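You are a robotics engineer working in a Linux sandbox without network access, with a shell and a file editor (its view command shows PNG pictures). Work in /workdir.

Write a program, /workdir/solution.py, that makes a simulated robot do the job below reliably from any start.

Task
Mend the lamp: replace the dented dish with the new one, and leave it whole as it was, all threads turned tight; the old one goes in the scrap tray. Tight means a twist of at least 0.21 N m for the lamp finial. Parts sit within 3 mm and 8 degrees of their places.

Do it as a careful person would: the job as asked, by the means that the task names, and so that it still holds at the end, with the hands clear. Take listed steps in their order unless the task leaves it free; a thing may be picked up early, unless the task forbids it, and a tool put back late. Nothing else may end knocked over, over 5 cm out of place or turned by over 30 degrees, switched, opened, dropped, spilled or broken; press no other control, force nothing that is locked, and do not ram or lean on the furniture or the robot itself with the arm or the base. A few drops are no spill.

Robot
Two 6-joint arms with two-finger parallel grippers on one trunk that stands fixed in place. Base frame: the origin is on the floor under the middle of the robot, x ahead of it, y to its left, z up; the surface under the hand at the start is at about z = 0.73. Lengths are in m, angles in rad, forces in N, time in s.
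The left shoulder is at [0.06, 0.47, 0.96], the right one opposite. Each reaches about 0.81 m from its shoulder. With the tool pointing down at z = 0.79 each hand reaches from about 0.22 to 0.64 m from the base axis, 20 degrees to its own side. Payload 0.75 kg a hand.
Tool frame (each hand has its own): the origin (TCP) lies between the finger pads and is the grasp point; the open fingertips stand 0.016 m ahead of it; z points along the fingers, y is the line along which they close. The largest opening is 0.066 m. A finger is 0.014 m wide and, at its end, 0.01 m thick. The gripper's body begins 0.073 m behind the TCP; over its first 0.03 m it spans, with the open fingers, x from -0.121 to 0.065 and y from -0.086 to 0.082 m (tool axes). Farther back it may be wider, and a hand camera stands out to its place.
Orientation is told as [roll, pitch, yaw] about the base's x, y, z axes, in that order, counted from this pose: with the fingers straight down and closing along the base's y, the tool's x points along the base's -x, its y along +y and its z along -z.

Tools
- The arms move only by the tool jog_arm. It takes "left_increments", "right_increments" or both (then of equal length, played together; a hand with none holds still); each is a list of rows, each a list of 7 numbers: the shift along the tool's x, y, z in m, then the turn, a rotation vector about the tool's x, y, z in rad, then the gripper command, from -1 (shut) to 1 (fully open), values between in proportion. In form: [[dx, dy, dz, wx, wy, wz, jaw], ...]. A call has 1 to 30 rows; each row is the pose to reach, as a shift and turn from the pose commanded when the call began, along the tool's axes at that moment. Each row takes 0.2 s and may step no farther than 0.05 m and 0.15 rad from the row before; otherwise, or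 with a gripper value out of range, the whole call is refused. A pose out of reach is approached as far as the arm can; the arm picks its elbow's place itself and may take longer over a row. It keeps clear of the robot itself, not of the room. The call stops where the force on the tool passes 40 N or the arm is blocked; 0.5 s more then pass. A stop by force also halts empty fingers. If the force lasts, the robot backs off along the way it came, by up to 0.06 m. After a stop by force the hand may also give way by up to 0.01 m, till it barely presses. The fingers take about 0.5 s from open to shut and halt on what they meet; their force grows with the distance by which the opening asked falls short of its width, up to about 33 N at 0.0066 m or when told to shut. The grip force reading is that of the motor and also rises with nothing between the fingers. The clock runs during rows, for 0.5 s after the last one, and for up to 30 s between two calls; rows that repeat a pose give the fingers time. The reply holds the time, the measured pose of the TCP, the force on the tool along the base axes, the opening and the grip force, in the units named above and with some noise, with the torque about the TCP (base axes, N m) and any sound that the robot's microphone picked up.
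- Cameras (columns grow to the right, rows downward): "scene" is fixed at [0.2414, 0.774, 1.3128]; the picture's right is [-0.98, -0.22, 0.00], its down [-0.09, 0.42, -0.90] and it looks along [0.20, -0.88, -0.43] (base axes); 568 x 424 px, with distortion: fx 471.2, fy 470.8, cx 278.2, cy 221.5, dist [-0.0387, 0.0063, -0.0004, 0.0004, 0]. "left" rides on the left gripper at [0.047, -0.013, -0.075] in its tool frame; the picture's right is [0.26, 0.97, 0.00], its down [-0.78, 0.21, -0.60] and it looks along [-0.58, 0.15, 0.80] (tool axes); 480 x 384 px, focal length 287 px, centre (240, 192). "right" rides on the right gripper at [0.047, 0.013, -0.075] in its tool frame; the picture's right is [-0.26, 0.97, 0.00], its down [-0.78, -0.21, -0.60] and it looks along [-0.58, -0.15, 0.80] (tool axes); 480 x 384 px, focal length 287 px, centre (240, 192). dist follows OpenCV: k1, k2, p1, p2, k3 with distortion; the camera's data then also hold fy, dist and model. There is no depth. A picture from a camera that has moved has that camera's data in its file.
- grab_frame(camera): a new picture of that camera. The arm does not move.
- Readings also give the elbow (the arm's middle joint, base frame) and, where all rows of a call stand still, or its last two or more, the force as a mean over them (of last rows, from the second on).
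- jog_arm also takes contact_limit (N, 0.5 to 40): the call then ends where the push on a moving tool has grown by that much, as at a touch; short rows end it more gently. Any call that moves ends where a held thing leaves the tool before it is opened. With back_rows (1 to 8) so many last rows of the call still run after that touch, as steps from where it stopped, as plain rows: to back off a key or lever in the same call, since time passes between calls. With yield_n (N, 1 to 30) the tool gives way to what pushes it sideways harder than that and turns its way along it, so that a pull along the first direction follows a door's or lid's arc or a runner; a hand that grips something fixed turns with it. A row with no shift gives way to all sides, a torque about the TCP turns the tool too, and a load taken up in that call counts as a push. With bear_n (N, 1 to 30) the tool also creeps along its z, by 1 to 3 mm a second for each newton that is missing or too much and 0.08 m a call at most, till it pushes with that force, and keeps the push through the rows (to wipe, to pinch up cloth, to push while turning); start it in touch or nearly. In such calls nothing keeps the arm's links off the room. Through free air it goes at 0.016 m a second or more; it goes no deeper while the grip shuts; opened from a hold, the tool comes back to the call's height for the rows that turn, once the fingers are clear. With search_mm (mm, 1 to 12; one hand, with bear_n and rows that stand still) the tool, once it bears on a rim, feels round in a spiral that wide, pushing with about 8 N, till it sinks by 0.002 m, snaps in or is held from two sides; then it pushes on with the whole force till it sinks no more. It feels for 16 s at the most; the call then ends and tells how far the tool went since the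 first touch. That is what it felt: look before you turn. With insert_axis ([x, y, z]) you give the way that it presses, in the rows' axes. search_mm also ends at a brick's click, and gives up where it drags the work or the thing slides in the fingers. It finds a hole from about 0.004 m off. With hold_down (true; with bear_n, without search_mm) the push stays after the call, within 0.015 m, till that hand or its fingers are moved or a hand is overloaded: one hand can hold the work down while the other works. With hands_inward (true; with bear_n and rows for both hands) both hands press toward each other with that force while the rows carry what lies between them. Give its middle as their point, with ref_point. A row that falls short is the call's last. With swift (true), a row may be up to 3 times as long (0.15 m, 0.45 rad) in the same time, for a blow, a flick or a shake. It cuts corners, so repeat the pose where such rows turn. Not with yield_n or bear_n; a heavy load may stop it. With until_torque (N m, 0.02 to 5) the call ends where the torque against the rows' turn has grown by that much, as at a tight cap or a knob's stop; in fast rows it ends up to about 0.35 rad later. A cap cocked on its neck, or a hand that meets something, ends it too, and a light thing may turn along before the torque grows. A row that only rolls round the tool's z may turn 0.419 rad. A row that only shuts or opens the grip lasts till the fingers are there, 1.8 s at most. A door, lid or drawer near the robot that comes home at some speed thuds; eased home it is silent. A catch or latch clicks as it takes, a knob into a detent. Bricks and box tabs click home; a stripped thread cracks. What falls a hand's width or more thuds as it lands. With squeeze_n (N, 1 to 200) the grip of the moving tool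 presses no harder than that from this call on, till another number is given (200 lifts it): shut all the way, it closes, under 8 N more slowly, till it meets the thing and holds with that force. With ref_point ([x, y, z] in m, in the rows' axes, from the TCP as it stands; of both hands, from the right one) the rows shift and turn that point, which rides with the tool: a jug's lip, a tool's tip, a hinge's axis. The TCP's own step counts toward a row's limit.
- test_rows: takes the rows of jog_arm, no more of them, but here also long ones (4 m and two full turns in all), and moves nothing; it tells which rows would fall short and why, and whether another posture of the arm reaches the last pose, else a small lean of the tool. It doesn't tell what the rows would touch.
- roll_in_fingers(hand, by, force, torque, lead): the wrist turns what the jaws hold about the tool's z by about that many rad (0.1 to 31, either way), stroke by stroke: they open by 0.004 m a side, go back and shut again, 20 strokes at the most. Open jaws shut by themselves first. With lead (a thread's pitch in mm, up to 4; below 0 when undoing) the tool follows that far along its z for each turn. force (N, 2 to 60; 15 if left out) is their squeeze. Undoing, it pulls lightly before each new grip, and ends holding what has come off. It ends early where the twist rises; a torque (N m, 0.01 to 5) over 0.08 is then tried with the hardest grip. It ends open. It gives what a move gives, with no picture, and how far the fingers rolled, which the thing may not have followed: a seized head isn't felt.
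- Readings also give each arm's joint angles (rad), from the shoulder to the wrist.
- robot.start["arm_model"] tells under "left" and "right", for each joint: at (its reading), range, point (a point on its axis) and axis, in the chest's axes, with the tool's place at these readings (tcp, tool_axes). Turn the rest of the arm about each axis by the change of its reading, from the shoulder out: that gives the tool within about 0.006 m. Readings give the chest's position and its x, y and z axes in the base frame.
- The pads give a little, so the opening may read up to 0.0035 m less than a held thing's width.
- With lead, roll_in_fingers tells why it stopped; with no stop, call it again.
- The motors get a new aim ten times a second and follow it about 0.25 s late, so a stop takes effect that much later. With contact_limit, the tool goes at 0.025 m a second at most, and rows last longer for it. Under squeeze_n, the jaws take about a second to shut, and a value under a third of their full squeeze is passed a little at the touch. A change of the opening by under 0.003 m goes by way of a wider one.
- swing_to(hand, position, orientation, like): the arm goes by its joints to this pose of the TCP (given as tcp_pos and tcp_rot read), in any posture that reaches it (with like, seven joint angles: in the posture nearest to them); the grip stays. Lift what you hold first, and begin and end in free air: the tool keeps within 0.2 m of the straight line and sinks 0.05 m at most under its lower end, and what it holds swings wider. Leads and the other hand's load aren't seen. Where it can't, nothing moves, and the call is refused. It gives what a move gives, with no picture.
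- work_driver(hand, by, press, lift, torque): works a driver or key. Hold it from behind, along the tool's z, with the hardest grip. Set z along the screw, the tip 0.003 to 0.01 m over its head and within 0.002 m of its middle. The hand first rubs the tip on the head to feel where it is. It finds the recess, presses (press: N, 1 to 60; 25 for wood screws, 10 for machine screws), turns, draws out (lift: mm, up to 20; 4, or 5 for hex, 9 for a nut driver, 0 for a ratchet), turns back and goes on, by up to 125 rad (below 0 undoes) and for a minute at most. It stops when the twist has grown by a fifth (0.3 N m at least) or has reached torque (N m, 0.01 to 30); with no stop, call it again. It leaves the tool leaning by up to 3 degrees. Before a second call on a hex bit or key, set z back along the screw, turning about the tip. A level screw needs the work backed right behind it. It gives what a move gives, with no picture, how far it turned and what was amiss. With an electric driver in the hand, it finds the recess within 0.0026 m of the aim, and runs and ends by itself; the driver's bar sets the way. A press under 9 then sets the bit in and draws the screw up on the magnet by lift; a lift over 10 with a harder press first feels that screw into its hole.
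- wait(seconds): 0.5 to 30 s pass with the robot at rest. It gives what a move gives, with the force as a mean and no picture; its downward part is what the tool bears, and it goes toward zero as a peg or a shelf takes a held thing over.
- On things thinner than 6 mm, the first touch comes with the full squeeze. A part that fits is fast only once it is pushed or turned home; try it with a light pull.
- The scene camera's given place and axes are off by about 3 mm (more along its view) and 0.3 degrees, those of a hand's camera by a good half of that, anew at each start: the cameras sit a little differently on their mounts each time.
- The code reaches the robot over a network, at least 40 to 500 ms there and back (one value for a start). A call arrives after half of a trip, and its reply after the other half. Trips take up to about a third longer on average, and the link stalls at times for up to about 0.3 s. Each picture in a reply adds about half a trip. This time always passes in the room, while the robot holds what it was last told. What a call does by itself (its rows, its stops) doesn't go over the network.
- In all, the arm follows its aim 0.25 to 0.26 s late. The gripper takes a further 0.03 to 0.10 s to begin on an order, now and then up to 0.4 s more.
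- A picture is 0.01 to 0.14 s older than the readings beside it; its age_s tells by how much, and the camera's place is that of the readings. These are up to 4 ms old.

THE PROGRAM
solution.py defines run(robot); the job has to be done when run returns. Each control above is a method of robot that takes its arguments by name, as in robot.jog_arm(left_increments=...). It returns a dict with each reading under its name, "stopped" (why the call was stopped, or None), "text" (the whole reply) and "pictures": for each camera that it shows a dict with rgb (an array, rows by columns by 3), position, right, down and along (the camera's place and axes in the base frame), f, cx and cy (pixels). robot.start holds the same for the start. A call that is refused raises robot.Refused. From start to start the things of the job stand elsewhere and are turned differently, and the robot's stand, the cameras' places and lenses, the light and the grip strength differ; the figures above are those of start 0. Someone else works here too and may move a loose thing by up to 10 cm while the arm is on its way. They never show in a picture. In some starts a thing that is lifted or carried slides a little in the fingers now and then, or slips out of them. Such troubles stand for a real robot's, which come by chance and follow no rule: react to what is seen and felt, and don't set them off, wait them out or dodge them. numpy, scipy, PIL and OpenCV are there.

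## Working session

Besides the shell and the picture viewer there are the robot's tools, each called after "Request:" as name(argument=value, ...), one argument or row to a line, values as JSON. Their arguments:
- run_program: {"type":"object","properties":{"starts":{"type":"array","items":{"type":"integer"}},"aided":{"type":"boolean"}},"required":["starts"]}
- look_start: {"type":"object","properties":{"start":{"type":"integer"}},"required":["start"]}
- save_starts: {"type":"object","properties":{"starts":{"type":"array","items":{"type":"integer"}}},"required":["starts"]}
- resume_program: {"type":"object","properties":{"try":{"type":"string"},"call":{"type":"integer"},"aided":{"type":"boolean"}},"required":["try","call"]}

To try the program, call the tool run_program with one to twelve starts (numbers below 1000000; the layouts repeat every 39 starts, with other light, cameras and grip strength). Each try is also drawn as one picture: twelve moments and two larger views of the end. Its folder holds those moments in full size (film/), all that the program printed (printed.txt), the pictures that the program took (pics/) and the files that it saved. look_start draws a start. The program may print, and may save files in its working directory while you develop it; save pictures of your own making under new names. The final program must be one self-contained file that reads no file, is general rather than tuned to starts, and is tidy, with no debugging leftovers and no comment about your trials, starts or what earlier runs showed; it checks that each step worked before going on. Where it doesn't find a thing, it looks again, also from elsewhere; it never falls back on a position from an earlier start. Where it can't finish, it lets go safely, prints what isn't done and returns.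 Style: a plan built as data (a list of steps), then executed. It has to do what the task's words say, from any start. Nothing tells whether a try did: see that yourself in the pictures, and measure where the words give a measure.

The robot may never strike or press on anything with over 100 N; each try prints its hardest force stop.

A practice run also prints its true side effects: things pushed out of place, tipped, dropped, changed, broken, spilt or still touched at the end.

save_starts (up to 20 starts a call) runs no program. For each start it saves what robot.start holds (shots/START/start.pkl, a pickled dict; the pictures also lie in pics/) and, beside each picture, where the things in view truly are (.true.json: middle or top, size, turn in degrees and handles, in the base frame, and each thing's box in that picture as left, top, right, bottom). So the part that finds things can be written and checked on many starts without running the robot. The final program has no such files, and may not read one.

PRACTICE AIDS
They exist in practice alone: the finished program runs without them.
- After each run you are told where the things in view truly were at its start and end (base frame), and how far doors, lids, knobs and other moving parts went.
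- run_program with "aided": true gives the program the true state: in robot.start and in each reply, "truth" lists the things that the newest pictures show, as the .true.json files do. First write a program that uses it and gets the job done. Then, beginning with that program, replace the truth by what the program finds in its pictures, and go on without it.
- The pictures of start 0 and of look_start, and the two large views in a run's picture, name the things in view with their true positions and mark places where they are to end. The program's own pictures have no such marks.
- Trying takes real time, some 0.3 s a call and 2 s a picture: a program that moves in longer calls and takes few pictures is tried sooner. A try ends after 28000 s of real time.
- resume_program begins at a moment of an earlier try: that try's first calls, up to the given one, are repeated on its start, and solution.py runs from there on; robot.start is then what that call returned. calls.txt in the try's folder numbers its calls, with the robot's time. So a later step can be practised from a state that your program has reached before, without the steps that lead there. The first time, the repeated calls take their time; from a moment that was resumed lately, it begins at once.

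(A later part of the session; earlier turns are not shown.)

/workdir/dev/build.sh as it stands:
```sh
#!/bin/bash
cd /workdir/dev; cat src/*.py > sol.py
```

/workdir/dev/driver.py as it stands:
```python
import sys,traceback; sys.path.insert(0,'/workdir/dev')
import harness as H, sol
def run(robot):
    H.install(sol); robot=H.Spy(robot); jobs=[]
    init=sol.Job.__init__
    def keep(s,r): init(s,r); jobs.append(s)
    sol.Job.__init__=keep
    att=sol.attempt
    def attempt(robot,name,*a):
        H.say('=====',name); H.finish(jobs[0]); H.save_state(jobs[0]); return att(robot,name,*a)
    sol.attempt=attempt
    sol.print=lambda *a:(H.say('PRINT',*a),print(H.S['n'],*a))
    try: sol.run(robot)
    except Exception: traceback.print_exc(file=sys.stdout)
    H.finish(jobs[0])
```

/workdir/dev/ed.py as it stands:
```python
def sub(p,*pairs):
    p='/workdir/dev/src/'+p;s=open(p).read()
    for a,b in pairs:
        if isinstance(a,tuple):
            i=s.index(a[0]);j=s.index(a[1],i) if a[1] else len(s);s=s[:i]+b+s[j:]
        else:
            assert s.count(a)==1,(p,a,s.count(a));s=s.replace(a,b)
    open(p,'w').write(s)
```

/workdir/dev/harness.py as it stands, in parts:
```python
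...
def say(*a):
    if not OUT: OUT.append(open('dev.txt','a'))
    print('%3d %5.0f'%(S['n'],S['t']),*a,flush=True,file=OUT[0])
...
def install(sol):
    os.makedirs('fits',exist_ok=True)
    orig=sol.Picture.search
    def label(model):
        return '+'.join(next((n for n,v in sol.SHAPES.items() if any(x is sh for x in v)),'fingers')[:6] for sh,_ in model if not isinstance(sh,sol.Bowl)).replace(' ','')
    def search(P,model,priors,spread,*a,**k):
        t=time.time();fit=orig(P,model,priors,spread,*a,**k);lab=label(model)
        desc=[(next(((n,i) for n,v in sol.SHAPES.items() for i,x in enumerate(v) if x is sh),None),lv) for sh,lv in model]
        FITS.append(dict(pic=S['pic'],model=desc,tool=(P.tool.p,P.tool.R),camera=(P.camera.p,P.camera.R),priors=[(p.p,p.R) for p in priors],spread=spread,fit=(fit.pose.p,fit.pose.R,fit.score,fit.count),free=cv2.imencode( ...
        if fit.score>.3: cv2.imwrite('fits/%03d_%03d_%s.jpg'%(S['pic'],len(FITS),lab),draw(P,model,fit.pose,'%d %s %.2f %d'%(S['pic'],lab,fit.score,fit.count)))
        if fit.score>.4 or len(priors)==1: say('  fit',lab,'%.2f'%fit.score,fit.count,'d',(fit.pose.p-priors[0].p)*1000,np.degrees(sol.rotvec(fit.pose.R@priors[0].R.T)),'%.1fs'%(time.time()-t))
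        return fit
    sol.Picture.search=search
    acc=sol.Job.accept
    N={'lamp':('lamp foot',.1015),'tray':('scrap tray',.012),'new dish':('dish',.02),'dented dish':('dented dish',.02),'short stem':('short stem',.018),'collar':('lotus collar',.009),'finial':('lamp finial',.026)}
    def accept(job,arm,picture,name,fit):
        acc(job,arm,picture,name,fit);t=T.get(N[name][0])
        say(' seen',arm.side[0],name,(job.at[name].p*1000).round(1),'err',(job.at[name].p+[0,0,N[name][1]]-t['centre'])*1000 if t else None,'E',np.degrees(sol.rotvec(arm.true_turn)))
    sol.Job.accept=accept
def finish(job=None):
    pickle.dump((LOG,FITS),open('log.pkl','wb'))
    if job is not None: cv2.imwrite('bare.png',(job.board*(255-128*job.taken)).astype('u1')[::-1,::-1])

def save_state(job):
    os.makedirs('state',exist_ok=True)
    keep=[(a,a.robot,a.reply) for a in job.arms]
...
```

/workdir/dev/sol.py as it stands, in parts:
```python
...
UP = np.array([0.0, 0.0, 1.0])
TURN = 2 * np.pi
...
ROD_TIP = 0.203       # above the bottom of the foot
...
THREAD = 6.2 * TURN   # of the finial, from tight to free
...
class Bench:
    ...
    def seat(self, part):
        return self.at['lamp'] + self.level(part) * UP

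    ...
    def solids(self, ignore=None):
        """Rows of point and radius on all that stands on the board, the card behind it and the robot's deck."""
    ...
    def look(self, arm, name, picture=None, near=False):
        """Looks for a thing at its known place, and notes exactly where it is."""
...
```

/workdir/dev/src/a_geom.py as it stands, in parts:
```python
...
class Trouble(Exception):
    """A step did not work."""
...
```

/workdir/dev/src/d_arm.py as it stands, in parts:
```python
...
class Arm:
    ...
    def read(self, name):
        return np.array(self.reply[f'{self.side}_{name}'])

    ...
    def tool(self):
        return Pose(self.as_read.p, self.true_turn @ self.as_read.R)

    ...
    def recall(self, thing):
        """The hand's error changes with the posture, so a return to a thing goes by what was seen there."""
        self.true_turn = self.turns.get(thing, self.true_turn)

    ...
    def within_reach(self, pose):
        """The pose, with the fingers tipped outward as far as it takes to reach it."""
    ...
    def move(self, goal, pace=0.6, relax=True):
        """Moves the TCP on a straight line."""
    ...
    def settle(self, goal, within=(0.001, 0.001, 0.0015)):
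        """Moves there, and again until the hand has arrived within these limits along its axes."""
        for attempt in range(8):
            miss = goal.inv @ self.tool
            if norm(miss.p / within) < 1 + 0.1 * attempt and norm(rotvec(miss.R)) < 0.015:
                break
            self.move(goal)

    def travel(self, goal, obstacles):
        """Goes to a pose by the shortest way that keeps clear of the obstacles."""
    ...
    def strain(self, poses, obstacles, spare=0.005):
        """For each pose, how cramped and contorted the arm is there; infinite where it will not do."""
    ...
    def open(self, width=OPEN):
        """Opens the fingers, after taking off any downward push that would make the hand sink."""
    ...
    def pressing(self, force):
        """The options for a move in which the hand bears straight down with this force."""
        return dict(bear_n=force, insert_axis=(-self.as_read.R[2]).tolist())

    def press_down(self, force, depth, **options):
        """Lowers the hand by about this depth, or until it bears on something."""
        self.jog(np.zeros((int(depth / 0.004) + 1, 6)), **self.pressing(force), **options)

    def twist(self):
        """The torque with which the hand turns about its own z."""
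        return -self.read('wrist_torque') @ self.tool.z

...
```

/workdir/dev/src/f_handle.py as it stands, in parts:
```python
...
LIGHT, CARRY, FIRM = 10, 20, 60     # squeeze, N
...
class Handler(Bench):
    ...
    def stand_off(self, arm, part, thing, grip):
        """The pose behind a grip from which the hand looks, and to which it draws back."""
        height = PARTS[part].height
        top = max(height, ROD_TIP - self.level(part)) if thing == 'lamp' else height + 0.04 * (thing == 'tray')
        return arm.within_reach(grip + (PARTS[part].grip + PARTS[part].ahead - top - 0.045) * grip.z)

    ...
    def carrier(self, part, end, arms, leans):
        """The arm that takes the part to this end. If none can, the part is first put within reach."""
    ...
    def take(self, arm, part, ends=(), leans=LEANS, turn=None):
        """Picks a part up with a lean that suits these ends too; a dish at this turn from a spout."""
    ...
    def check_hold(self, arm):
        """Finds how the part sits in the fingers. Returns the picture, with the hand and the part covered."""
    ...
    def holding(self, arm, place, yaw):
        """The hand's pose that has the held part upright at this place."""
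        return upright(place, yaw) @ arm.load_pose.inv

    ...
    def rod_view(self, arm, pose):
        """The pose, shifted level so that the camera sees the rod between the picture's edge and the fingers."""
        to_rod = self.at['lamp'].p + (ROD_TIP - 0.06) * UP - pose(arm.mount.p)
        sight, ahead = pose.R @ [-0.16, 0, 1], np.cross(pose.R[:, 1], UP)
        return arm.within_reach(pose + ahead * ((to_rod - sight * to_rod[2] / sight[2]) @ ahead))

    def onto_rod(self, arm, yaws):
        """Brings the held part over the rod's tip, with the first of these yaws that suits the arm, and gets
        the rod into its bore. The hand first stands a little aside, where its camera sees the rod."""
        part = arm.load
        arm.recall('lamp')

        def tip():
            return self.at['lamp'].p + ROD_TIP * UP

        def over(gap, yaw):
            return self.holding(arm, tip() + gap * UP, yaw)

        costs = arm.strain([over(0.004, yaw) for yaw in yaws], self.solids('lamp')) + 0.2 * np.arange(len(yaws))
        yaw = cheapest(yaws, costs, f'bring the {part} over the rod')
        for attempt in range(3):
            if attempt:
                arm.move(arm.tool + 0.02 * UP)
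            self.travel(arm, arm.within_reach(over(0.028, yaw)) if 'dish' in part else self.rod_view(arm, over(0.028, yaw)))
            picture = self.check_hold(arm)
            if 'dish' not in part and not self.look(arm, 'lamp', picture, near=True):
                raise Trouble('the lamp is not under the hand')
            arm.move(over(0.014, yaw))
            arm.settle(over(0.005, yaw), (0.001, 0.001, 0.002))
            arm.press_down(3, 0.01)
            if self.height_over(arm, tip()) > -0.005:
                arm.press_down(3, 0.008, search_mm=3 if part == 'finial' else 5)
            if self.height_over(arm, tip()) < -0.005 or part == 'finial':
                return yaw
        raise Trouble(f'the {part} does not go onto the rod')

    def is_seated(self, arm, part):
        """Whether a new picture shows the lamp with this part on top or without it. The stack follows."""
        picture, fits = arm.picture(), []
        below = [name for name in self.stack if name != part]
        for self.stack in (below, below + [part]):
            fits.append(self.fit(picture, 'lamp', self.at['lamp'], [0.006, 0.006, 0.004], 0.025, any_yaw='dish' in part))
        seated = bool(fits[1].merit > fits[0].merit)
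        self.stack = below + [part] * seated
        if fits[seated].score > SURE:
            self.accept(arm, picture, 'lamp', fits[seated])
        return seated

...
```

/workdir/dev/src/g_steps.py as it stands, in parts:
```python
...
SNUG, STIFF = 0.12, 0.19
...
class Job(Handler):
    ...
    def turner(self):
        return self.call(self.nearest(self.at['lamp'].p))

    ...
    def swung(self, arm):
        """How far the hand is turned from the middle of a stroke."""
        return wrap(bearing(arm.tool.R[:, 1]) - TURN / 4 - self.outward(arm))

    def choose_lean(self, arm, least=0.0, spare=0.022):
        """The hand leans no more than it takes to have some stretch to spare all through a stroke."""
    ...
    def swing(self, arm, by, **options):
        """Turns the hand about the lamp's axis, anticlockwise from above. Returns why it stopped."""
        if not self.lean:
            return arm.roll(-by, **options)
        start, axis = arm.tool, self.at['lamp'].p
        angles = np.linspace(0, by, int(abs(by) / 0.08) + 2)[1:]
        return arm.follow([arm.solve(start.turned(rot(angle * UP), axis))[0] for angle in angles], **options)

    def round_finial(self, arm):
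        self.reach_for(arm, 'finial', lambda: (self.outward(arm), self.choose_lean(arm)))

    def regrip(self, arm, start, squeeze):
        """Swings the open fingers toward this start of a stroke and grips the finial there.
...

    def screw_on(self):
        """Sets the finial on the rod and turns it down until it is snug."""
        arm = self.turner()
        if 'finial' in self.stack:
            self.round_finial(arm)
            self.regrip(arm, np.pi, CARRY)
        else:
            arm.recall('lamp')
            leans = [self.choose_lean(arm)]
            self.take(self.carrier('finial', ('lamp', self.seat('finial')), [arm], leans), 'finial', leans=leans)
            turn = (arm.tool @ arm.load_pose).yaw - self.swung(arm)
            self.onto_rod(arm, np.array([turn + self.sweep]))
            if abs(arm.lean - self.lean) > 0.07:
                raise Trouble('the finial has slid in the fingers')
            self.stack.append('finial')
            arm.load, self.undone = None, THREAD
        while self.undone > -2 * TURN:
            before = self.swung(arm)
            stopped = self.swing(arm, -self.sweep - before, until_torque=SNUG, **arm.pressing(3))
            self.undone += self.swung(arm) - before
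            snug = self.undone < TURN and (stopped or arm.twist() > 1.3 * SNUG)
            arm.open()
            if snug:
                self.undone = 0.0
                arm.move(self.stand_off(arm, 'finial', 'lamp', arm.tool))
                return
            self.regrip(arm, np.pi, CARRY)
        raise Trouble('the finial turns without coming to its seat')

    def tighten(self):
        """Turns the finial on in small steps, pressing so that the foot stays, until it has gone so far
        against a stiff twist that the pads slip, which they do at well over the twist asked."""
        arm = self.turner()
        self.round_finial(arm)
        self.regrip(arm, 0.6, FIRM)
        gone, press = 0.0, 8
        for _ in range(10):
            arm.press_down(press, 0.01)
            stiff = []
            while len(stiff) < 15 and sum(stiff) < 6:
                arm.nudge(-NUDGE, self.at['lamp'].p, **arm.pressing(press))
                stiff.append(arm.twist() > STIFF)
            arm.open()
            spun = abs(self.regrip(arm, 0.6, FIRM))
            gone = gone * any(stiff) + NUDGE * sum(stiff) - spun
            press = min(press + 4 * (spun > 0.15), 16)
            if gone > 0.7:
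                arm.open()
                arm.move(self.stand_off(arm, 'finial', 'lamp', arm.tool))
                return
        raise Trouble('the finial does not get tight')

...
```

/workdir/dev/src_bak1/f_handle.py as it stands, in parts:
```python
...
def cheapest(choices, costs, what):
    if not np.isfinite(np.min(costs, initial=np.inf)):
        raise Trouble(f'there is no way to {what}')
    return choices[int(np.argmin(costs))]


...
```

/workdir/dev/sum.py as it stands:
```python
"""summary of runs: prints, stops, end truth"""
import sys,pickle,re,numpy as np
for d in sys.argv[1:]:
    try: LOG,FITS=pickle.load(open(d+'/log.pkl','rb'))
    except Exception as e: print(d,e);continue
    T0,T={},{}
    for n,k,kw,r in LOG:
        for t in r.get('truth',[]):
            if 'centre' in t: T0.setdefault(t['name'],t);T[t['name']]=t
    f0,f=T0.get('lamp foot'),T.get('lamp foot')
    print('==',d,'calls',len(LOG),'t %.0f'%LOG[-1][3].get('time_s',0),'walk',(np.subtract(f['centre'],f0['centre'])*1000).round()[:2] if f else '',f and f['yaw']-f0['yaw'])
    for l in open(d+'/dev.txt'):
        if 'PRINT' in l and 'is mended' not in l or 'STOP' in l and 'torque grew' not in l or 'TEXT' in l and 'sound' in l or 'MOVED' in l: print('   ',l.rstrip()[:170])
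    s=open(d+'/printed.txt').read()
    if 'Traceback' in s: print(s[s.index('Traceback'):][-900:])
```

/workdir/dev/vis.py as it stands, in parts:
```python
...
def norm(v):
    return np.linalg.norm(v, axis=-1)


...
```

View /workdir/dev/s.png

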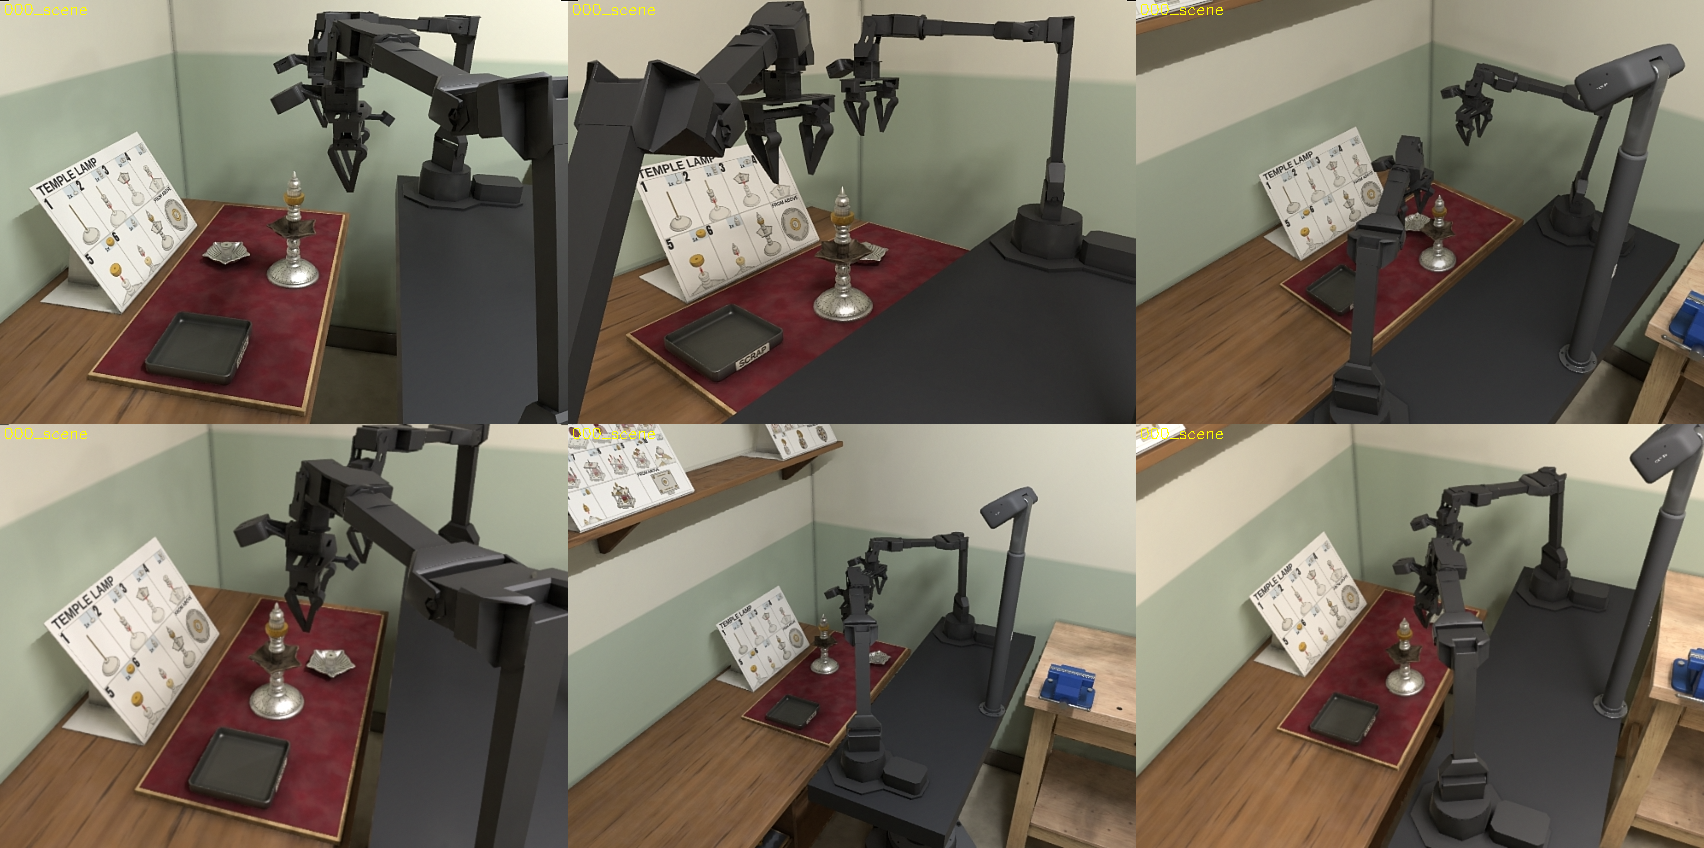

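```bash
cd /workdir/dev; cp -r src src_bak3; PYTHONPATH=. python - <<'EOF'
from ed import sub
sub('f_handle.py',(("    def onto_rod(self, arm, yaws):","    def is_seated"),'''    def over_rod(self, arm, gap, yaw):
        return self.holding(arm, self.at['lamp'].p + (ROD_TIP + gap) * UP, yaw)

    def off_tip(self, arm):
        """Where the held part's bottom is, from the rod's tip."""
        return arm.tool(arm.load_pose.p) - self.at['lamp'].p - ROD_TIP * UP

    def sight_rod(self, arm):
        """Finds the held part and the lamp in one picture. A dish hides the lamp."""
        picture = self.check_hold(arm)
        if 'dish' not in arm.load and not self.look(arm, 'lamp', picture, near=True):
            raise Trouble('the lamp is not under the hand')

    def onto_rod(self, arm, yaws):
        """Brings the held part over the rod's tip, with the first of these yaws that suits the arm, and gets
        the rod into its bore. The hand first stands a little aside, where its camera sees the rod."""
        part = arm.load
        arm.recall('lamp')
        costs = arm.strain([self.over_rod(arm, 0.004, yaw) for yaw in yaws], self.solids('lamp'))
        yaw = cheapest(yaws, costs + 0.2 * np.arange(len(yaws)), f'bring the {part} over the rod')
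        for _ in range(3):
            above = self.over_rod(arm, 0.028, yaw)
            self.travel(arm, arm.within_reach(above) if 'dish' in part else self.rod_view(arm, above))
            self.sight_rod(arm)
            arm.move(self.over_rod(arm, 0.014, yaw))
            arm.settle(self.over_rod(arm, 0.005, yaw), (0.001, 0.001, 0.002))
            arm.press_down(3, 0.01)
            if self.off_tip(arm)[2] > -0.005:
                arm.press_down(3, 0.008, search_mm=5)
            if self.off_tip(arm)[2] < -0.005:
                return yaw
            arm.move(arm.tool + 0.02 * UP)
        raise Trouble(f'the {part} does not go onto the rod')

    def onto_thread(self, arm, yaw):
        """Sets the held finial on the rod's tip, where it sinks in only if it is well centred.
        The hand looks while it bears on the tip, and tries again beside each miss."""
        arm.recall('lamp')
        self.travel(arm, self.rod_view(arm, self.over_rod(arm, 0.028, yaw)))
        self.sight_rod(arm)
        goal = self.over_rod(arm, 0.004, yaw)
        for _ in range(8):
            arm.move(goal + 0.008 * UP)
            arm.settle(goal, (0.0007, 0.0007, 0.002))
            arm.press_down(3, 0.022)
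            self.sight_rod(arm)
            miss = self.off_tip(arm)
            if norm(miss[:2]) + max(miss[2], -0.0005) < 0.0012:
                return
            goal += miss * [-1, -1, 0] + max(miss[2] - 0.002, 0) * -UP
            arm.move(arm.tool + 0.01 * UP)
        raise Trouble('the finial does not take on its thread')

'''))
sub('g_steps.py',(("    def screw_on(self):","    def tighten"),'''    def turn_down(self, arm):
        """One stroke of screwing the finial on. Tells whether it came to its seat."""
        before = self.swung(arm)
        stopped = self.swing(arm, -self.sweep - before, until_torque=SNUG, **arm.pressing(3))
        self.undone += self.swung(arm) - before
        return self.undone < TURN and (stopped or arm.twist() > 1.3 * SNUG)

    def start_thread(self, arm):
        """Takes the finial from the board, and gives it its first stroke on the rod before letting go."""
        arm.recall('lamp')
        leans = [self.choose_lean(arm)]
        self.take(self.carrier('finial', ('lamp', self.seat('finial')), [arm], leans), 'finial', leans=leans)
        self.onto_thread(arm, (arm.tool @ arm.load_pose).yaw - self.swung(arm) + self.sweep)
        if abs(arm.lean - self.lean) > 0.07:
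            raise Trouble('the finial has slid in the fingers')
        self.undone = THREAD
        self.turn_down(arm)
        self.sight_rod(arm)
        if norm(self.off_tip(arm)[:2]) > 0.002:
            raise Trouble('the finial has left its thread')
        self.stack.append('finial')
        arm.load = None
        arm.open()

    def screw_on(self):
        """Sets the finial on the rod and turns it down until it is snug."""
        arm = self.turner()
        self.round_finial(arm) if 'finial' in self.stack else self.start_thread(arm)
        while self.undone > -2 * TURN:
            self.regrip(arm, np.pi, CARRY)
            snug = self.turn_down(arm)
            arm.open()
            if snug:
                self.undone = 0.0
                arm.move(self.stand_off(arm, 'finial', 'lamp', arm.tool))
                return
        raise Trouble('the finial turns without coming to its seat')

'''))
EOF
bash build.sh
python - <<'EOF'
s=open('/workdir/dev/harness.py').read()
s=s.replace("    sol.Job.accept=accept\n","""    sol.Job.accept=accept
    sr=sol.Job.sight_rod
    def sight_rod(job,arm):
        sr(job,arm);t=T.get(N[arm.load][0]);c=T.get('lamp foot')
        say(' off_tip',arm.load,job.off_tip(arm)*1000,'true',(np.subtract(t['centre'],c['centre'])-[0,0,N[arm.load][1]+.1015])*1000 if t and c else None)
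    sol.Job.sight_rod=sight_rod
""")
open('/workdir/dev/harness.py','w').write(s)
EOF
cp driver.py ../solution.py
```

```text
(no output)
```

Request:
run_program(
  starts=[48,1,7,16,22,25],
  aided=true,
)

```text
start 48: the program ran to its end; ended at 824 s after 376 calls; force stops 0; side effects: none; picture: runs/029_start48/film.png
truly, at the start (base frame, m): lamp foot middle [0.341, -0.151, 0.847], turned -81.0 degrees; long stem middle [0.341, -0.151, 0.818], turned -81.0 degrees; dish middle [0.501, -0.239, 0.765], turned 35.0 degrees; short stem middle [0.341, -0.151, 0.905], turned -81.0 degrees; lotus collar middle [0.341, -0.151, 0.932], turned -81.0 degrees; lamp finial middle [0.341, -0.151, 0.967], turned -81.0 degrees; dented dish middle [0.341, -0.151, 0.867], turned -81.0 degrees; scrap tray top [0.467, 0.149, 0.749], turned -90.0 degrees; scrap tray middle [0.467, 0.149, 0.757], turned -90.0 degrees; red work board middle [0.452, -0.126, 0.737], turned -90.0 degrees
truly, at the end (base frame, m): lamp foot middle [0.373, -0.102, 0.847], turned -101.0 degrees; long stem middle [0.374, -0.101, 0.818], turned -102.0 degrees; dish middle [0.374, -0.101, 0.867], turned -102.0 degrees; short stem middle [0.374, -0.101, 0.905], turned -101.0 degrees; lotus collar middle [0.374, -0.101, 0.932], turned -102.0 degrees; lamp finial middle [0.373, -0.102, 0.967], turned 39.0 degrees; dented dish middle [0.465, 0.149, 0.769], turned -136.0 degrees; scrap tray top [0.467, 0.149, 0.749], turned -90.0 degrees
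376 The lamp is mended.

start 1: the program ran to its end; ended at 1747 s after 750 calls; force stops 0; side effects: none; picture: runs/029_start1/film.png
truly, at the start (base frame, m): lamp foot middle [0.412, 0.039, 0.847], turned -133.0 degrees; long stem middle [0.412, 0.039, 0.818], turned -133.0 degrees; dish middle [0.375, -0.281, 0.765], turned -132.0 degrees; short stem middle [0.412, 0.039, 0.905], turned -133.0 degrees; lotus collar middle [0.412, 0.039, 0.932], turned -133.0 degrees; lamp finial middle [0.412, 0.039, 0.967], turned -133.0 degrees; dented dish middle [0.412, 0.039, 0.867], turned -133.0 degrees; scrap tray top [0.415, 0.263, 0.749], turned -91.0 degrees; scrap tray middle [0.415, 0.263, 0.757], turned -91.0 degrees; red work board middle [0.397, -0.012, 0.737], turned -91.0 degrees
truly, at the end (base frame, m): lamp foot middle [0.426, 0.031, 0.847], turned -140.0 degrees; long stem middle [0.426, 0.031, 0.818], turned -140.0 degrees; dish middle [0.426, 0.031, 0.867], turned 7.0 degrees; short stem middle [0.426, 0.031, 0.905], turned -141.0 degrees; lotus collar middle [0.426, 0.031, 0.932], turned -51.0 degrees; lamp finial middle [0.426, 0.031, 0.967], turned -33.0 degrees; dented dish middle [0.416, 0.257, 0.769], turned -105.0 degrees; scrap tray top [0.415, 0.262, 0.749], turned -91.0 degrees; scrap tray middle [0.415, 0.262, 0.757], turned -91.0 degrees
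750 The lamp is mended.

start 7: the program ran to its end; ended at 1807 s after 778 calls; force stops 0; side effects: none; picture: runs/029_start7/film.png
truly, at the start (base frame, m): lamp foot middle [0.411, -0.041, 0.847], turned -38.0 degrees; long stem middle [0.411, -0.041, 0.818], turned -38.0 degrees; dish middle [0.432, -0.223, 0.765], turned 70.0 degrees; short stem middle [0.411, -0.041, 0.905], turned -38.0 degrees; lotus collar middle [0.411, -0.041, 0.932], turned -38.0 degrees; lamp finial middle [0.411, -0.041, 0.967], turned -38.0 degrees; dented dish middle [0.411, -0.041, 0.867], turned -38.0 degrees; scrap tray top [0.417, 0.202, 0.749], turned -90.0 degrees; scrap tray middle [0.417, 0.202, 0.757], turned -90.0 degrees; red work board middle [0.4, -0.073, 0.737], turned -90.0 degrees
truly, at the end (base frame, m): lamp foot middle [0.417, -0.026, 0.847], turned -43.0 degrees; long stem middle [0.417, -0.026, 0.818], turned -43.0 degrees; dish middle [0.417, -0.026, 0.867], turned 21.0 degrees; short stem middle [0.417, -0.026, 0.905], turned -42.0 degrees; lotus collar middle [0.417, -0.026, 0.932], turned -42.0 degrees; lamp finial middle [0.417, -0.026, 0.967], turned -105.0 degrees; dented dish middle [0.419, 0.198, 0.769], turned -76.0 degrees; scrap tray top [0.418, 0.203, 0.749], turned -90.0 degrees
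268 Could not unscrew the finial: the finial is still on its thread
361 Could not lay the dented dish in the tray: the dented dish slipped out of the fingers
778 The lamp is mended.

start 16: the program ran to its end; ended at 907 s after 360 calls; force stops 0; side effects: none; picture: runs/029_start16/film.png
truly, at the start (base frame, m): lamp foot middle [0.409, 0.009, 0.847], turned -107.0 degrees; long stem middle [0.409, 0.009, 0.818], turned -107.0 degrees; dish middle [0.32, -0.141, 0.765], turned -21.0 degrees; short stem middle [0.409, 0.009, 0.905], turned -107.0 degrees; lotus collar middle [0.409, 0.009, 0.932], turned -107.0 degrees; lamp finial middle [0.409, 0.009, 0.967], turned -107.0 degrees; dented dish middle [0.409, 0.009, 0.867], turned -107.0 degrees; scrap tray top [0.419, 0.208, 0.749], turned -90.0 degrees; scrap tray middle [0.419, 0.208, 0.757], turned -90.0 degrees; red work board middle [0.403, -0.067, 0.737], turned -90.0 degrees
truly, at the end (base frame, m): lamp foot middle [0.429, 0.007, 0.847], turned -90.0 degrees; dish middle [0.32, -0.141, 0.765], turned -21.0 degrees; short stem middle [0.429, 0.007, 0.905], turned -90.0 degrees; lotus collar middle [0.429, 0.007, 0.932], turned -87.0 degrees; lamp finial middle [0.406, 0.195, 0.775], turned -43.0 degrees; dented dish middle [0.429, 0.007, 0.867], turned -90.0 degrees; scrap tray top [0.42, 0.209, 0.749], turned -90.0 degrees
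302 Could not unscrew the finial: the fingers get no hold on the finial
327 Could not unscrew the finial: the fingers get no hold on the finial
336 Could not unscrew the finial: the finial is not between the fingers
345 Could not unscrew the finial: the finial is not between the fingers
354 Could not unscrew the finial: the finial is not between the fingers
360 Not done: unscrew the finial; take off the collar; take off the short stem; lay the dented dish in the tray; put on the new dish; put on the short stem; put on the collar; screw on the finial; tighten the finial; take the hands away

start 22: the program ran to its end; ended at 996 s after 437 calls; force stops 0; side effects: none; picture: runs/029_start22/film.png
truly, at the start (base frame, m): lamp foot middle [0.514, -0.106, 0.847], turned -146.0 degrees; long stem middle [0.514, -0.106, 0.818], turned -146.0 degrees; dish middle [0.336, -0.243, 0.765], turned 159.0 degrees; short stem middle [0.514, -0.106, 0.905], turned -146.0 degrees; lotus collar middle [0.514, -0.106, 0.932], turned -146.0 degrees; lamp finial middle [0.514, -0.106, 0.967], turned -146.0 degrees; dented dish middle [0.514, -0.106, 0.867], turned -146.0 degrees; scrap tray top [0.456, 0.234, 0.749], turned -89.0 degrees; red work board middle [0.444, -0.041, 0.737], turned -89.0 degrees; scrap tray middle [0.456, 0.234, 0.757], turned -89.0 degrees
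truly, at the end (base frame, m): lamp foot middle [0.521, -0.108, 0.847], turned -138.0 degrees; long stem middle [0.521, -0.108, 0.818], turned -138.0 degrees; dish middle [0.336, -0.243, 0.765], turned 159.0 degrees; short stem middle [0.521, -0.108, 0.905], turned -138.0 degrees; lamp finial middle [0.489, -0.193, 0.757], turned 119.0 degrees; dented dish middle [0.521, -0.108, 0.867], turned -138.0 degrees; scrap tray top [0.456, 0.235, 0.749], turned -89.0 degrees
314 Could not unscrew the finial: the fingers get no hold on the finial
342 Could not unscrew the finial: the fingers get no hold on the finial
369 Could not unscrew the finial: the fingers get no hold on the finial
397 Could not unscrew the finial: the fingers get no hold on the finial
431 Could not unscrew the finial: the fingers get no hold on the finial
437 Not done: unscrew the finial; take off the collar; take off the short stem; lay the dented dish in the tray; put on the new dish; put on the short stem; put on the collar; screw on the finial; tighten the finial; take the hands away

start 25: the program ran to its end; ended at 1138 s after 536 calls; force stops 0; side effects: none; picture: runs/029_start25/film.png
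truly, at the start (base frame, m): lamp foot middle [0.342, 0.002, 0.847], turned -111.0 degrees; long stem middle [0.342, 0.002, 0.818], turned -111.0 degrees; dish middle [0.378, -0.265, 0.765], turned -48.0 degrees; short stem middle [0.342, 0.002, 0.905], turned -111.0 degrees; lotus collar middle [0.342, 0.002, 0.932], turned -111.0 degrees; lamp finial middle [0.342, 0.002, 0.967], turned -111.0 degrees; dented dish middle [0.342, 0.002, 0.867], turned -111.0 degrees; scrap tray top [0.456, 0.252, 0.749], turned -90.0 degrees; red work board middle [0.441, -0.023, 0.737], turned -90.0 degrees; scrap tray middle [0.456, 0.252, 0.757], turned -90.0 degrees
truly, at the end (base frame, m): lamp foot middle [0.343, 0.002, 0.847], turned -110.0 degrees; long stem middle [0.344, 0.002, 0.818], turned -110.0 degrees; dish middle [0.344, 0.002, 0.867], turned -110.0 degrees; lotus collar middle [0.344, 0.003, 0.932], turned -110.0 degrees; lamp finial middle [0.3, 0.157, 0.771], turned -161.0 degrees; dented dish middle [0.454, 0.249, 0.769], turned -85.0 degrees; scrap tray top [0.457, 0.252, 0.749], turned -90.0 degrees; scrap tray middle [0.457, 0.252, 0.757], turned -90.0 degrees
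441 Could not screw on the finial: there is no way to carry the finial
465 Could not screw on the finial: there is no way to carry the finial
487 Could not screw on the finial: there is no way to carry the finial
511 Could not screw on the finial: there is no way to carry the finial
532 Could not screw on the finial: there is no way to carry the finial
536 Not done: screw on the finial; tighten the finial; take the hands away
```

```bash
cd /workdir; python dev/sum.py runs/029_*; grep -h "off_tip finial" runs/029_*/dev.txt; cat dev/log.py dev/tr.py
```

```text
== runs/029_start1 calls 750 t 1746 walk [14. -8.] -7.0
== runs/029_start16 calls 360 t 907 walk [20. -2.] 17.0
    302   750 PRINT Could not unscrew the finial: the fingers get no hold on the finial
    327   824 PRINT Could not unscrew the finial: the fingers get no hold on the finial
    336   843 PRINT Could not unscrew the finial: the finial is not between the fingers
    345   866 PRINT Could not unscrew the finial: the finial is not between the fingers
    354   888 PRINT Could not unscrew the finial: the finial is not between the fingers
    360   907 PRINT Not done: unscrew the finial; take off the collar; take off the short stem; lay the dented dish in the tray; put on the new dish; put on the short stem; p
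== runs/029_start22 calls 437 t 996 walk [ 7. -2.] 8.0
    314   713 PRINT Could not unscrew the finial: the fingers get no hold on the finial
    342   778 PRINT Could not unscrew the finial: the fingers get no hold on the finial
    369   838 PRINT Could not unscrew the finial: the fingers get no hold on the finial
    397   910 PRINT Could not unscrew the finial: the fingers get no hold on the finial
    431   984 PRINT Could not unscrew the finial: the fingers get no hold on the finial
    437   996 PRINT Not done: unscrew the finial; take off the collar; take off the short stem; lay the dented dish in the tray; put on the new dish; put on the short stem; p
== runs/029_start25 calls 536 t 1138 walk [1. 0.] 1.0
    395   849 STOP stopped in row 3 (right hand): it sank and bears again, or is held from two sides; the commanded pose is now t
    415   890 STOP stopped in row 3 (right hand): it sank and bears again, or is held from two sides; the commanded pose is now t
    441   950 PRINT Could not screw on the finial: there is no way to carry the finial
    465   999 PRINT Could not screw on the finial: there is no way to carry the finial
    487  1044 PRINT Could not screw on the finial: there is no way to carry the finial
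    511  1092 PRINT Could not screw on the finial: there is no way to carry the finial
    532  1135 PRINT Could not screw on the finial: there is no way to carry the finial
    536  1138 PRINT Not done: screw on the finial; tighten the finial; take the hands away
== runs/029_start48 calls 376 t 824 walk [32. 49.] -20.0
== runs/029_start7 calls 778 t 1807 walk [ 6. 15.] -5.0
    268   640 PRINT Could not unscrew the finial: the finial is still on its thread
    361   852 STOP stopped in row 18 (left hand): the held thing left the tool; the commanded pose is now the measured one
    361   852 PRINT Could not lay the dented dish in the tray: the dented dish slipped out of the fingers
    460  1099 STOP stopped in row 3 (right hand): it sank and bears again, or is held from two sides; the commanded pose is now t
463  1102  off_tip finial [ 7.4 -1.4 34.8] true [ 6.  -1.  34.5]
468  1111  off_tip finial [ 0.8 -0.1 -1.7] true [ 0.   0.  -1.5]
470  1118  off_tip finial [ 0.7 -0.6 -1.8] true [ 0.   0.  -1.5]
258   610  off_tip finial [-20.4  -6.8  26. ] true [-20.   -9.   24.5]
264   620  off_tip finial [4.3 1.5 0.7] true [ 5.   1.  -0.5]
274   636  off_tip finial [-0.4  0.3 -0.9] true [ 0.   0.  -1.5]
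276   641  off_tip finial [-0.2  0.6 -2. ] true [ 0.   0.  -2.5]
478  1136  off_tip finial [ 0.9  2.6 36.6] true [ 1.   4.  35.5]
484  1146  off_tip finial [ 0.4  0.1 -1.1] true [ 0.   0.  -1.5]
486  1153  off_tip finial [ 0.9  0.  -1.9] true [ 0.   0.  -1.5]
import sys,pickle; sys.path.insert(0,'/workdir/dev')
import numpy as np
np.set_printoptions(precision=1,suppress=True,linewidth=220)
LOG,FITS=pickle.load(open(sys.argv[1]+'/log.pkl','rb'))
a,b=int(sys.argv[2]),int(sys.argv[3])
for n,k,kw,r in LOG:
    if not a<=n<=b: continue
    if k=='grab_frame': print(n,'pic');continue
    side='left' if 'left_increments' in kw else 'right' if 'right_increments' in kw else side
    rows=kw.get(side+'_increments')
    o={x:(np.round(y,2).tolist() if x=='insert_axis' else y) for x,y in kw.items() if 'incr' not in x and x!='insert_axis'}
    last=np.array(rows[-1]) if rows else np.zeros(7)
    print(n,'%.0f'%r['time_s'],side[0],len(rows or []),'d',last[:3]*1000,'w%.2f,%.2f,%.2f'%tuple(last[3:6]),'| p',np.array(r[side+'_tcp_pos'])*1000,'rot',np.degrees(r[side+'_tcp_rot']),'F',np.array(r[side+'_wrist_force']),'Tz %.2f'%r[side+'_wrist_torque'][2],'w %.1f'%(1000*r[side+'_width']),o or '',(r['stopped'] or '')[:50])
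import sys,pickle,numpy as np
LOG,FITS=pickle.load(open(sys.argv[1]+'/log.pkl','rb'))
a,b=(int(x) for x in sys.argv[2:4]) if len(sys.argv)>3 else (0,9999)
short={'lamp foot':'foot','dish':'dish','dented dish':'dent','short stem':'stem','lotus collar':'col','lamp finial':'fin','scrap tray':'tray'}
last=None
for n,k,kw,r in LOG:
    if k=='grab_frame' and a<=n<=b:
        T={t['name']:t for t in r.get('truth',[]) if 'centre' in t}
        print(n,' | '.join('%s %d,%d,%d %d'%(s,*np.round(1000*np.array(T[x]['centre'])),T[x]['yaw']) for x,s in short.items() if x in T))
```

```bash
cd /workdir; grep -n "" runs/029_start16/dev.txt | awk '$2>=270 && $2<=305' | cut -c1-170; python dev/tr.py runs/029_start16 270 302
```

```text
46:108   280   fit foot+foot+longs+dented+short+collar+finial 0.57 871 d [ 0.4 -0.1  0.1] [-0.  -0.1  0.3] 0.8s
47:108   280  seen r lamp [411.9  15.  749.4] err [-4.1  7.   3.9] E [0.2 2.1 0. ]
48:116   300   fit foot+foot+longs+dented+short+collar+finial 0.55 859 d [ 0.6  0.1 -0.2] [0.  0.1 0.7] 0.6s
49:116   300  seen r lamp [412.9  15.1 749.3] err [-4.1  7.1  3.8] E [0.2 2.  0. ]
271 foot 429,7,847 -90 | dish 320,-141,765 -21 | dent 429,7,867 -90 | stem 429,7,905 -90 | col 429,7,932 -88 | fin 429,7,972 133 | tray 420,209,757 -90
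281 foot 429,7,847 -90 | dish 320,-141,765 -21 | dent 429,7,867 -90 | stem 429,7,905 -90 | col 429,7,932 -87 | fin 429,7,973 -137 | tray 420,209,757 -90
287 foot 429,7,847 -90 | dish 320,-141,765 -21 | dent 429,7,867 -90 | stem 429,7,905 -90 | col 429,7,932 -87 | fin 406,195,775 -43 | tray 420,209,757 -90
293 foot 429,7,847 -90 | dish 320,-141,765 -21 | dent 429,7,867 -90 | stem 429,7,905 -90 | col 429,7,932 -87 | fin 406,195,775 -43 | tray 420,209,757 -90
296 foot 429,7,847 -90 | dish 320,-141,765 -21 | dent 429,7,867 -90 | stem 429,7,905 -90 | col 429,7,932 -87 | fin 406,195,775 -43 | tray 420,209,757 -90
```

```bash
cd /workdir; python dev/log.py runs/029_start16 262 292; python dev/tr.py runs/029_start16 0 290 | awk -F'|' '{print $1,$6}' | tail -32; echo; python dev/tr.py runs/029_start22 230 320 | sed 's/| dish.*| fin/ fin/'; python dev/tr.py runs/029_start7 230 300 | sed 's/| dish.*| fin/ fin/'
```

```text
262 643 r 5 d [ 2.1 -0.5  5.6] w0.00,0.00,0.00 | p [422.9  13.3 971.6] rot [ -0.5 -22.9   7.3] F [5.6 8.3 2.2] Tz -0.05 w 66.0  
263 646 r 5 d [ 1.1 -0.2 -0.9] w-0.00,0.01,-0.00 | p [420.2  12.7 972.5] rot [ -0.4 -22.2   7.3] F [-0.7 -2.2 -0.5] Tz 0.02 w 66.0  
264 647 r 5 d [-1.1  0.1  0.9] w0.00,-0.01,-0.00 | p [422.2  12.6 968.8] rot [ -0.7 -22.6   7.3] F [-2.7 -5.7 -4.2] Tz 0.05 w 66.0  
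265 649 r 5 d [-0.7  0.4 -3.2] w-0.00,-0.00,0.00 | p [422.1  12.8 973.7] rot [ -0.4 -22.8   7.3] F [5.1 6.2 2. ] Tz 0.01 w 66.0  
266 652 r 1 d [0. 0. 0.] w0.00,0.00,0.00 | p [422.1  13.  971. ] rot [ -0.5 -22.7   7.3] F [4.9 7.1 0.1] Tz -0.06 w 28.2 {'squeeze_n': 20} 
267 657 r 20 d [-0.7 -3.   7.2] w-0.56,0.01,-1.48 | p [427.7   8.1 967.7] rot [ -2.8 -21.   97.7] F [ -9.9 -11.8   5.9] Tz -0.04 w 28.2 {'bear_n': 3} 
268 658 r 1 d [-0.7 -0.1 -1.8] w0.00,0.00,0.00 | p [427.6   7.9 967.6] rot [ -2.8 -21.   97.9] F [-10.  -13.1   4.5] Tz -0.11 w 28.2  
269 659 r 1 d [0. 0. 0.] w0.00,0.00,0.00 | p [427.1  10.5 959.3] rot [ -2.2 -20.4  98.6] F [4.  3.1 2.3] Tz 0.00 w 66.0  
270 664 r 20 d [0.3 5.2 6.4] w0.57,0.01,1.48 | p [420.2  10.6 952.9] rot [ -1.  -22.4   7.3] F [ -7.3 -12.9  -2.7] Tz 0.05 w 66.0  
271 pic
272 668 r 6 d [-11.7   1.3 -22.3] w-0.02,-0.01,0.00 | p [422.1  14.6 971.3] rot [ -0.5 -22.7   7.4] F [ 5.1 10.7  2.2] Tz -0.03 w 66.0  
273 669 r 5 d [-0.1 -1.7 -0.8] w0.00,0.00,0.00 | p [421.7  12.1 971.9] rot [ -0.5 -22.3   7.1] F [-4.  -5.5 -2.1] Tz 0.03 w 66.0  
274 671 r 5 d [-0.5  0.7 -0. ] w-0.00,-0.01,-0.00 | p [423.3  12.7 969.7] rot [ -0.6 -22.7   7.6] F [ 7.8 11.8  2.5] Tz -0.08 w 66.0  
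275 673 r 5 d [ 0.2  0.3 -2.7] w0.00,0.00,0.01 | p [421.8  12.7 972.9] rot [ -0.6 -22.6   7.1] F [ 2.   3.8 -0.3] Tz 0.02 w 66.0  
276 676 r 1 d [0. 0. 0.] w0.00,0.00,0.00 | p [421.6  12.8 971.4] rot [ -0.5 -22.5   7.2] F [ 5.7 11.8  1.8] Tz -0.02 w 28.3 {'squeeze_n': 20} 
277 681 r 20 d [-1.8 -4.   7.6] w-0.56,0.01,-1.48 | p [428.    7.4 968.2] rot [ -2.8 -20.9  98.1] F [-5.9 -7.3  5.8] Tz -0.10 w 28.3 {'bear_n': 3} 
278 682 r 1 d [-0.6 -0.1 -1.7] w0.00,0.00,0.00 | p [428.3   7.6 968.2] rot [ -2.7 -20.8  98.2] F [ -9.5 -12.8   3.9] Tz -0.10 w 28.3  
279 683 r 1 d [0. 0. 0.] w0.00,0.00,0.00 | p [427.6   8.8 959.3] rot [ -2.2 -20.1  98.5] F [-2.9 -2.8 -0.6] Tz -0.02 w 65.9  
280 688 r 20 d [-1.6  6.6  6.9] w0.56,0.01,1.48 | p [419.8  11.3 954.1] rot [ -0.9 -21.9   7.4] F [ -7.7 -11.8  -3.2] Tz 0.06 w 65.9  
281 pic
282 692 r 6 d [-11.5   0.1 -21.1] w-0.02,-0.02,0.01 | p [422.   13.5 972.3] rot [ -0.5 -22.5   7.2] F [3.3 5.6 2.4] Tz -0.03 w 65.9  
283 694 r 1 d [0. 0. 0.] w0.00,0.00,0.00 | p [421.8  12.9 967.4] rot [ -0.8 -22.3   7.4] F [ 6.1 10.3  1.8] Tz -0.01 w 28.4 {'squeeze_n': 20} 
284 699 r 20 d [-1.8 -4.   7.6] w-0.55,0.00,-1.49 | p [426.9   9.3 970. ] rot [ -2.7 -20.2  98.7] F [-10.5 -11.7  -3.3] Tz -0.05 w 28.4  
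285 700 r 1 d [0. 0. 0.] w0.00,0.00,0.00 | p [427.5   9.1 971.2] rot [ -2.8 -20.2  98.8] F [ -8.9 -10.6  -3.7] Tz -0.04 w 66.2  
286 705 r 20 d [-3.9  6.2  1.1] w0.57,0.02,1.48 | p [420.9  11.4 971.4] rot [ -1.3 -22.7   7.3] F [ -7.2 -14.   -2.8] Tz 0.04 w 66.2  
287 pic
288 712 r 5 d [-4.7  0.3 -6.7] w-0.03,0.00,0.01 | p [422.7  13.2 965.5] rot [ -0.7 -21.8   7.6] F [ 8.9 15.1  2.2] Tz -0.01 w 66.2  
289 714 r 5 d [-2.6 -0.5 -7.1] w-0.00,-0.01,0.01 | p [423.3  12.6 976.1] rot [ -0.4 -22.6   7. ] F [ 7.2 13.3  3. ] Tz -0.01 w 66.2  
290 716 r 5 d [1.8 0.3 2.4] w-0.00,0.00,-0.00 | p [422.1  13.  974.4] rot [  0.  -22.4   6.9] F [5.8 9.2 2.4] Tz -0.10 w 66.2  
291 719 r 1 d [0. 0. 0.] w0.00,0.00,0.00 | p [422.6  12.6 973.4] rot [ -0.1 -22.5   7. ] F [5.4 9.4 1.1] Tz 0.00 w 0.3 {'squeeze_n': 20} 
292 720 r 1 d [0. 0. 0.] w0.00,0.00,0.00 | p [422.5  12.6 973.5] rot [ -0.1 -22.5   7. ] F [ 7.9 10.8  1.7] Tz -0.06 w 65.9  
5 foot 409,9,847 -107   fin 409,9,967 -107
6 foot 409,9,847 -107   fin 409,9,967 -107
8 foot 409,9,847 -107   fin 409,9,967 -107 
10 foot 409,9,847 -107   fin 409,9,967 -107 
13 foot 409,9,847 -107   fin 409,9,967 -107 
15 foot 409,9,847 -107   fin 409,9,967 -107 
17 foot 409,9,847 -107   fin 409,9,967 -107 
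25 foot 411,9,847 -105   fin 411,9,967 -39 
37 foot 412,9,847 -105   fin 412,9,967 51 
50 foot 413,9,847 -104   fin 413,9,968 140 
60 foot 413,9,847 -104   fin 413,9,968 -130 
69 foot 414,9,847 -103   fin 414,9,968 -40 
82 foot 414,9,847 -103   fin 414,9,968 50 
90 foot 415,9,847 -102   fin 415,9,969 139 
97 foot 415,8,847 -102   fin 415,8,969 -132 
108 foot 416,8,847 -101   fin 416,8,969 -43 
116 foot 417,8,847 -101   fin 417,8,969 46 
126 foot 417,8,847 -100   fin 417,8,969 135 
140 foot 425,6,847 -93   fin 425,6,970 -136 
154 foot 425,6,847 -93   fin 425,6,970 -46 
165 foot 426,6,847 -92   fin 426,6,970 44 
179 foot 426,6,847 -92   fin 426,6,970 134 
189 foot 427,7,847 -92   fin 427,7,971 -136 
197 foot 427,7,847 -92   fin 427,7,971 -45 
209 foot 427,7,847 -92   fin 427,7,971 45 
223 foot 427,7,847 -91   fin 427,7,971 135 
233 foot 428,7,847 -91   fin 428,7,972 -135 
245 foot 428,7,847 -90   fin 428,7,972 -45 
257 foot 429,7,847 -90   fin 429,7,972 43 
271 foot 429,7,847 -90   fin 429,7,972 133 
281 foot 429,7,847 -90   fin 429,7,973 -137 
287 foot 429,7,847 -90   fin 406,195,775 -43 

236 foot 521,-108,847 -139  fin 521,-108,972 163 | tray 456,235,757 -89
248 foot 521,-108,847 -139  fin 521,-108,972 -110 | tray 456,235,757 -89
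257 foot 521,-108,847 -138  fin 521,-108,972 -22 | tray 456,235,757 -89
271 foot 521,-108,847 -138  fin 521,-108,972 67 | tray 456,235,757 -89
280 foot 521,-108,847 -138  fin 521,-108,973 156 | tray 456,235,757 -89
287 foot 521,-108,847 -138  fin 489,-193,757 119 | tray 456,235,757 -89
293 foot 521,-108,847 -138  fin 489,-193,757 119 | tray 456,235,757 -89
304 foot 521,-108,847 -138  fin 489,-193,757 119 | tray 456,235,757 -89
234 foot 416,-39,847 -33  fin 416,-39,972 104 | tray 417,203,757 -90
245 foot 416,-39,847 -33  fin 416,-39,972 -166 | tray 417,203,757 -90
254 foot 416,-38,847 -33  fin 416,-38,973 -76 | tray 417,203,757 -90
260 foot 416,-38,847 -33  fin 417,-38,973 14 | tray 417,203,757 -90
268 foot 416,-38,847 -33  fin 416,-38,973 106 | tray 417,203,757 -90
275 foot 416,-38,847 -33  fin 416,-38,973 106 | tray 417,203,757 -90
277 foot 416,-38,847 -33  fin 416,-38,973 106 | tray 417,203,757 -90
279 foot 416,-38,847 -33  fin 416,-38,973 106 | tray 417,203,757 -90
281 foot 416,-38,847 -33  fin 416,-38,973 106 | tray 417,203,757 -90
293 foot 416,-38,847 -33  fin 417,-38,973 -163 | tray 417,203,757 -90
300 foot 416,-38,847 -33  fin 416,-38,990 -71 | tray 417,203,757 -90
```

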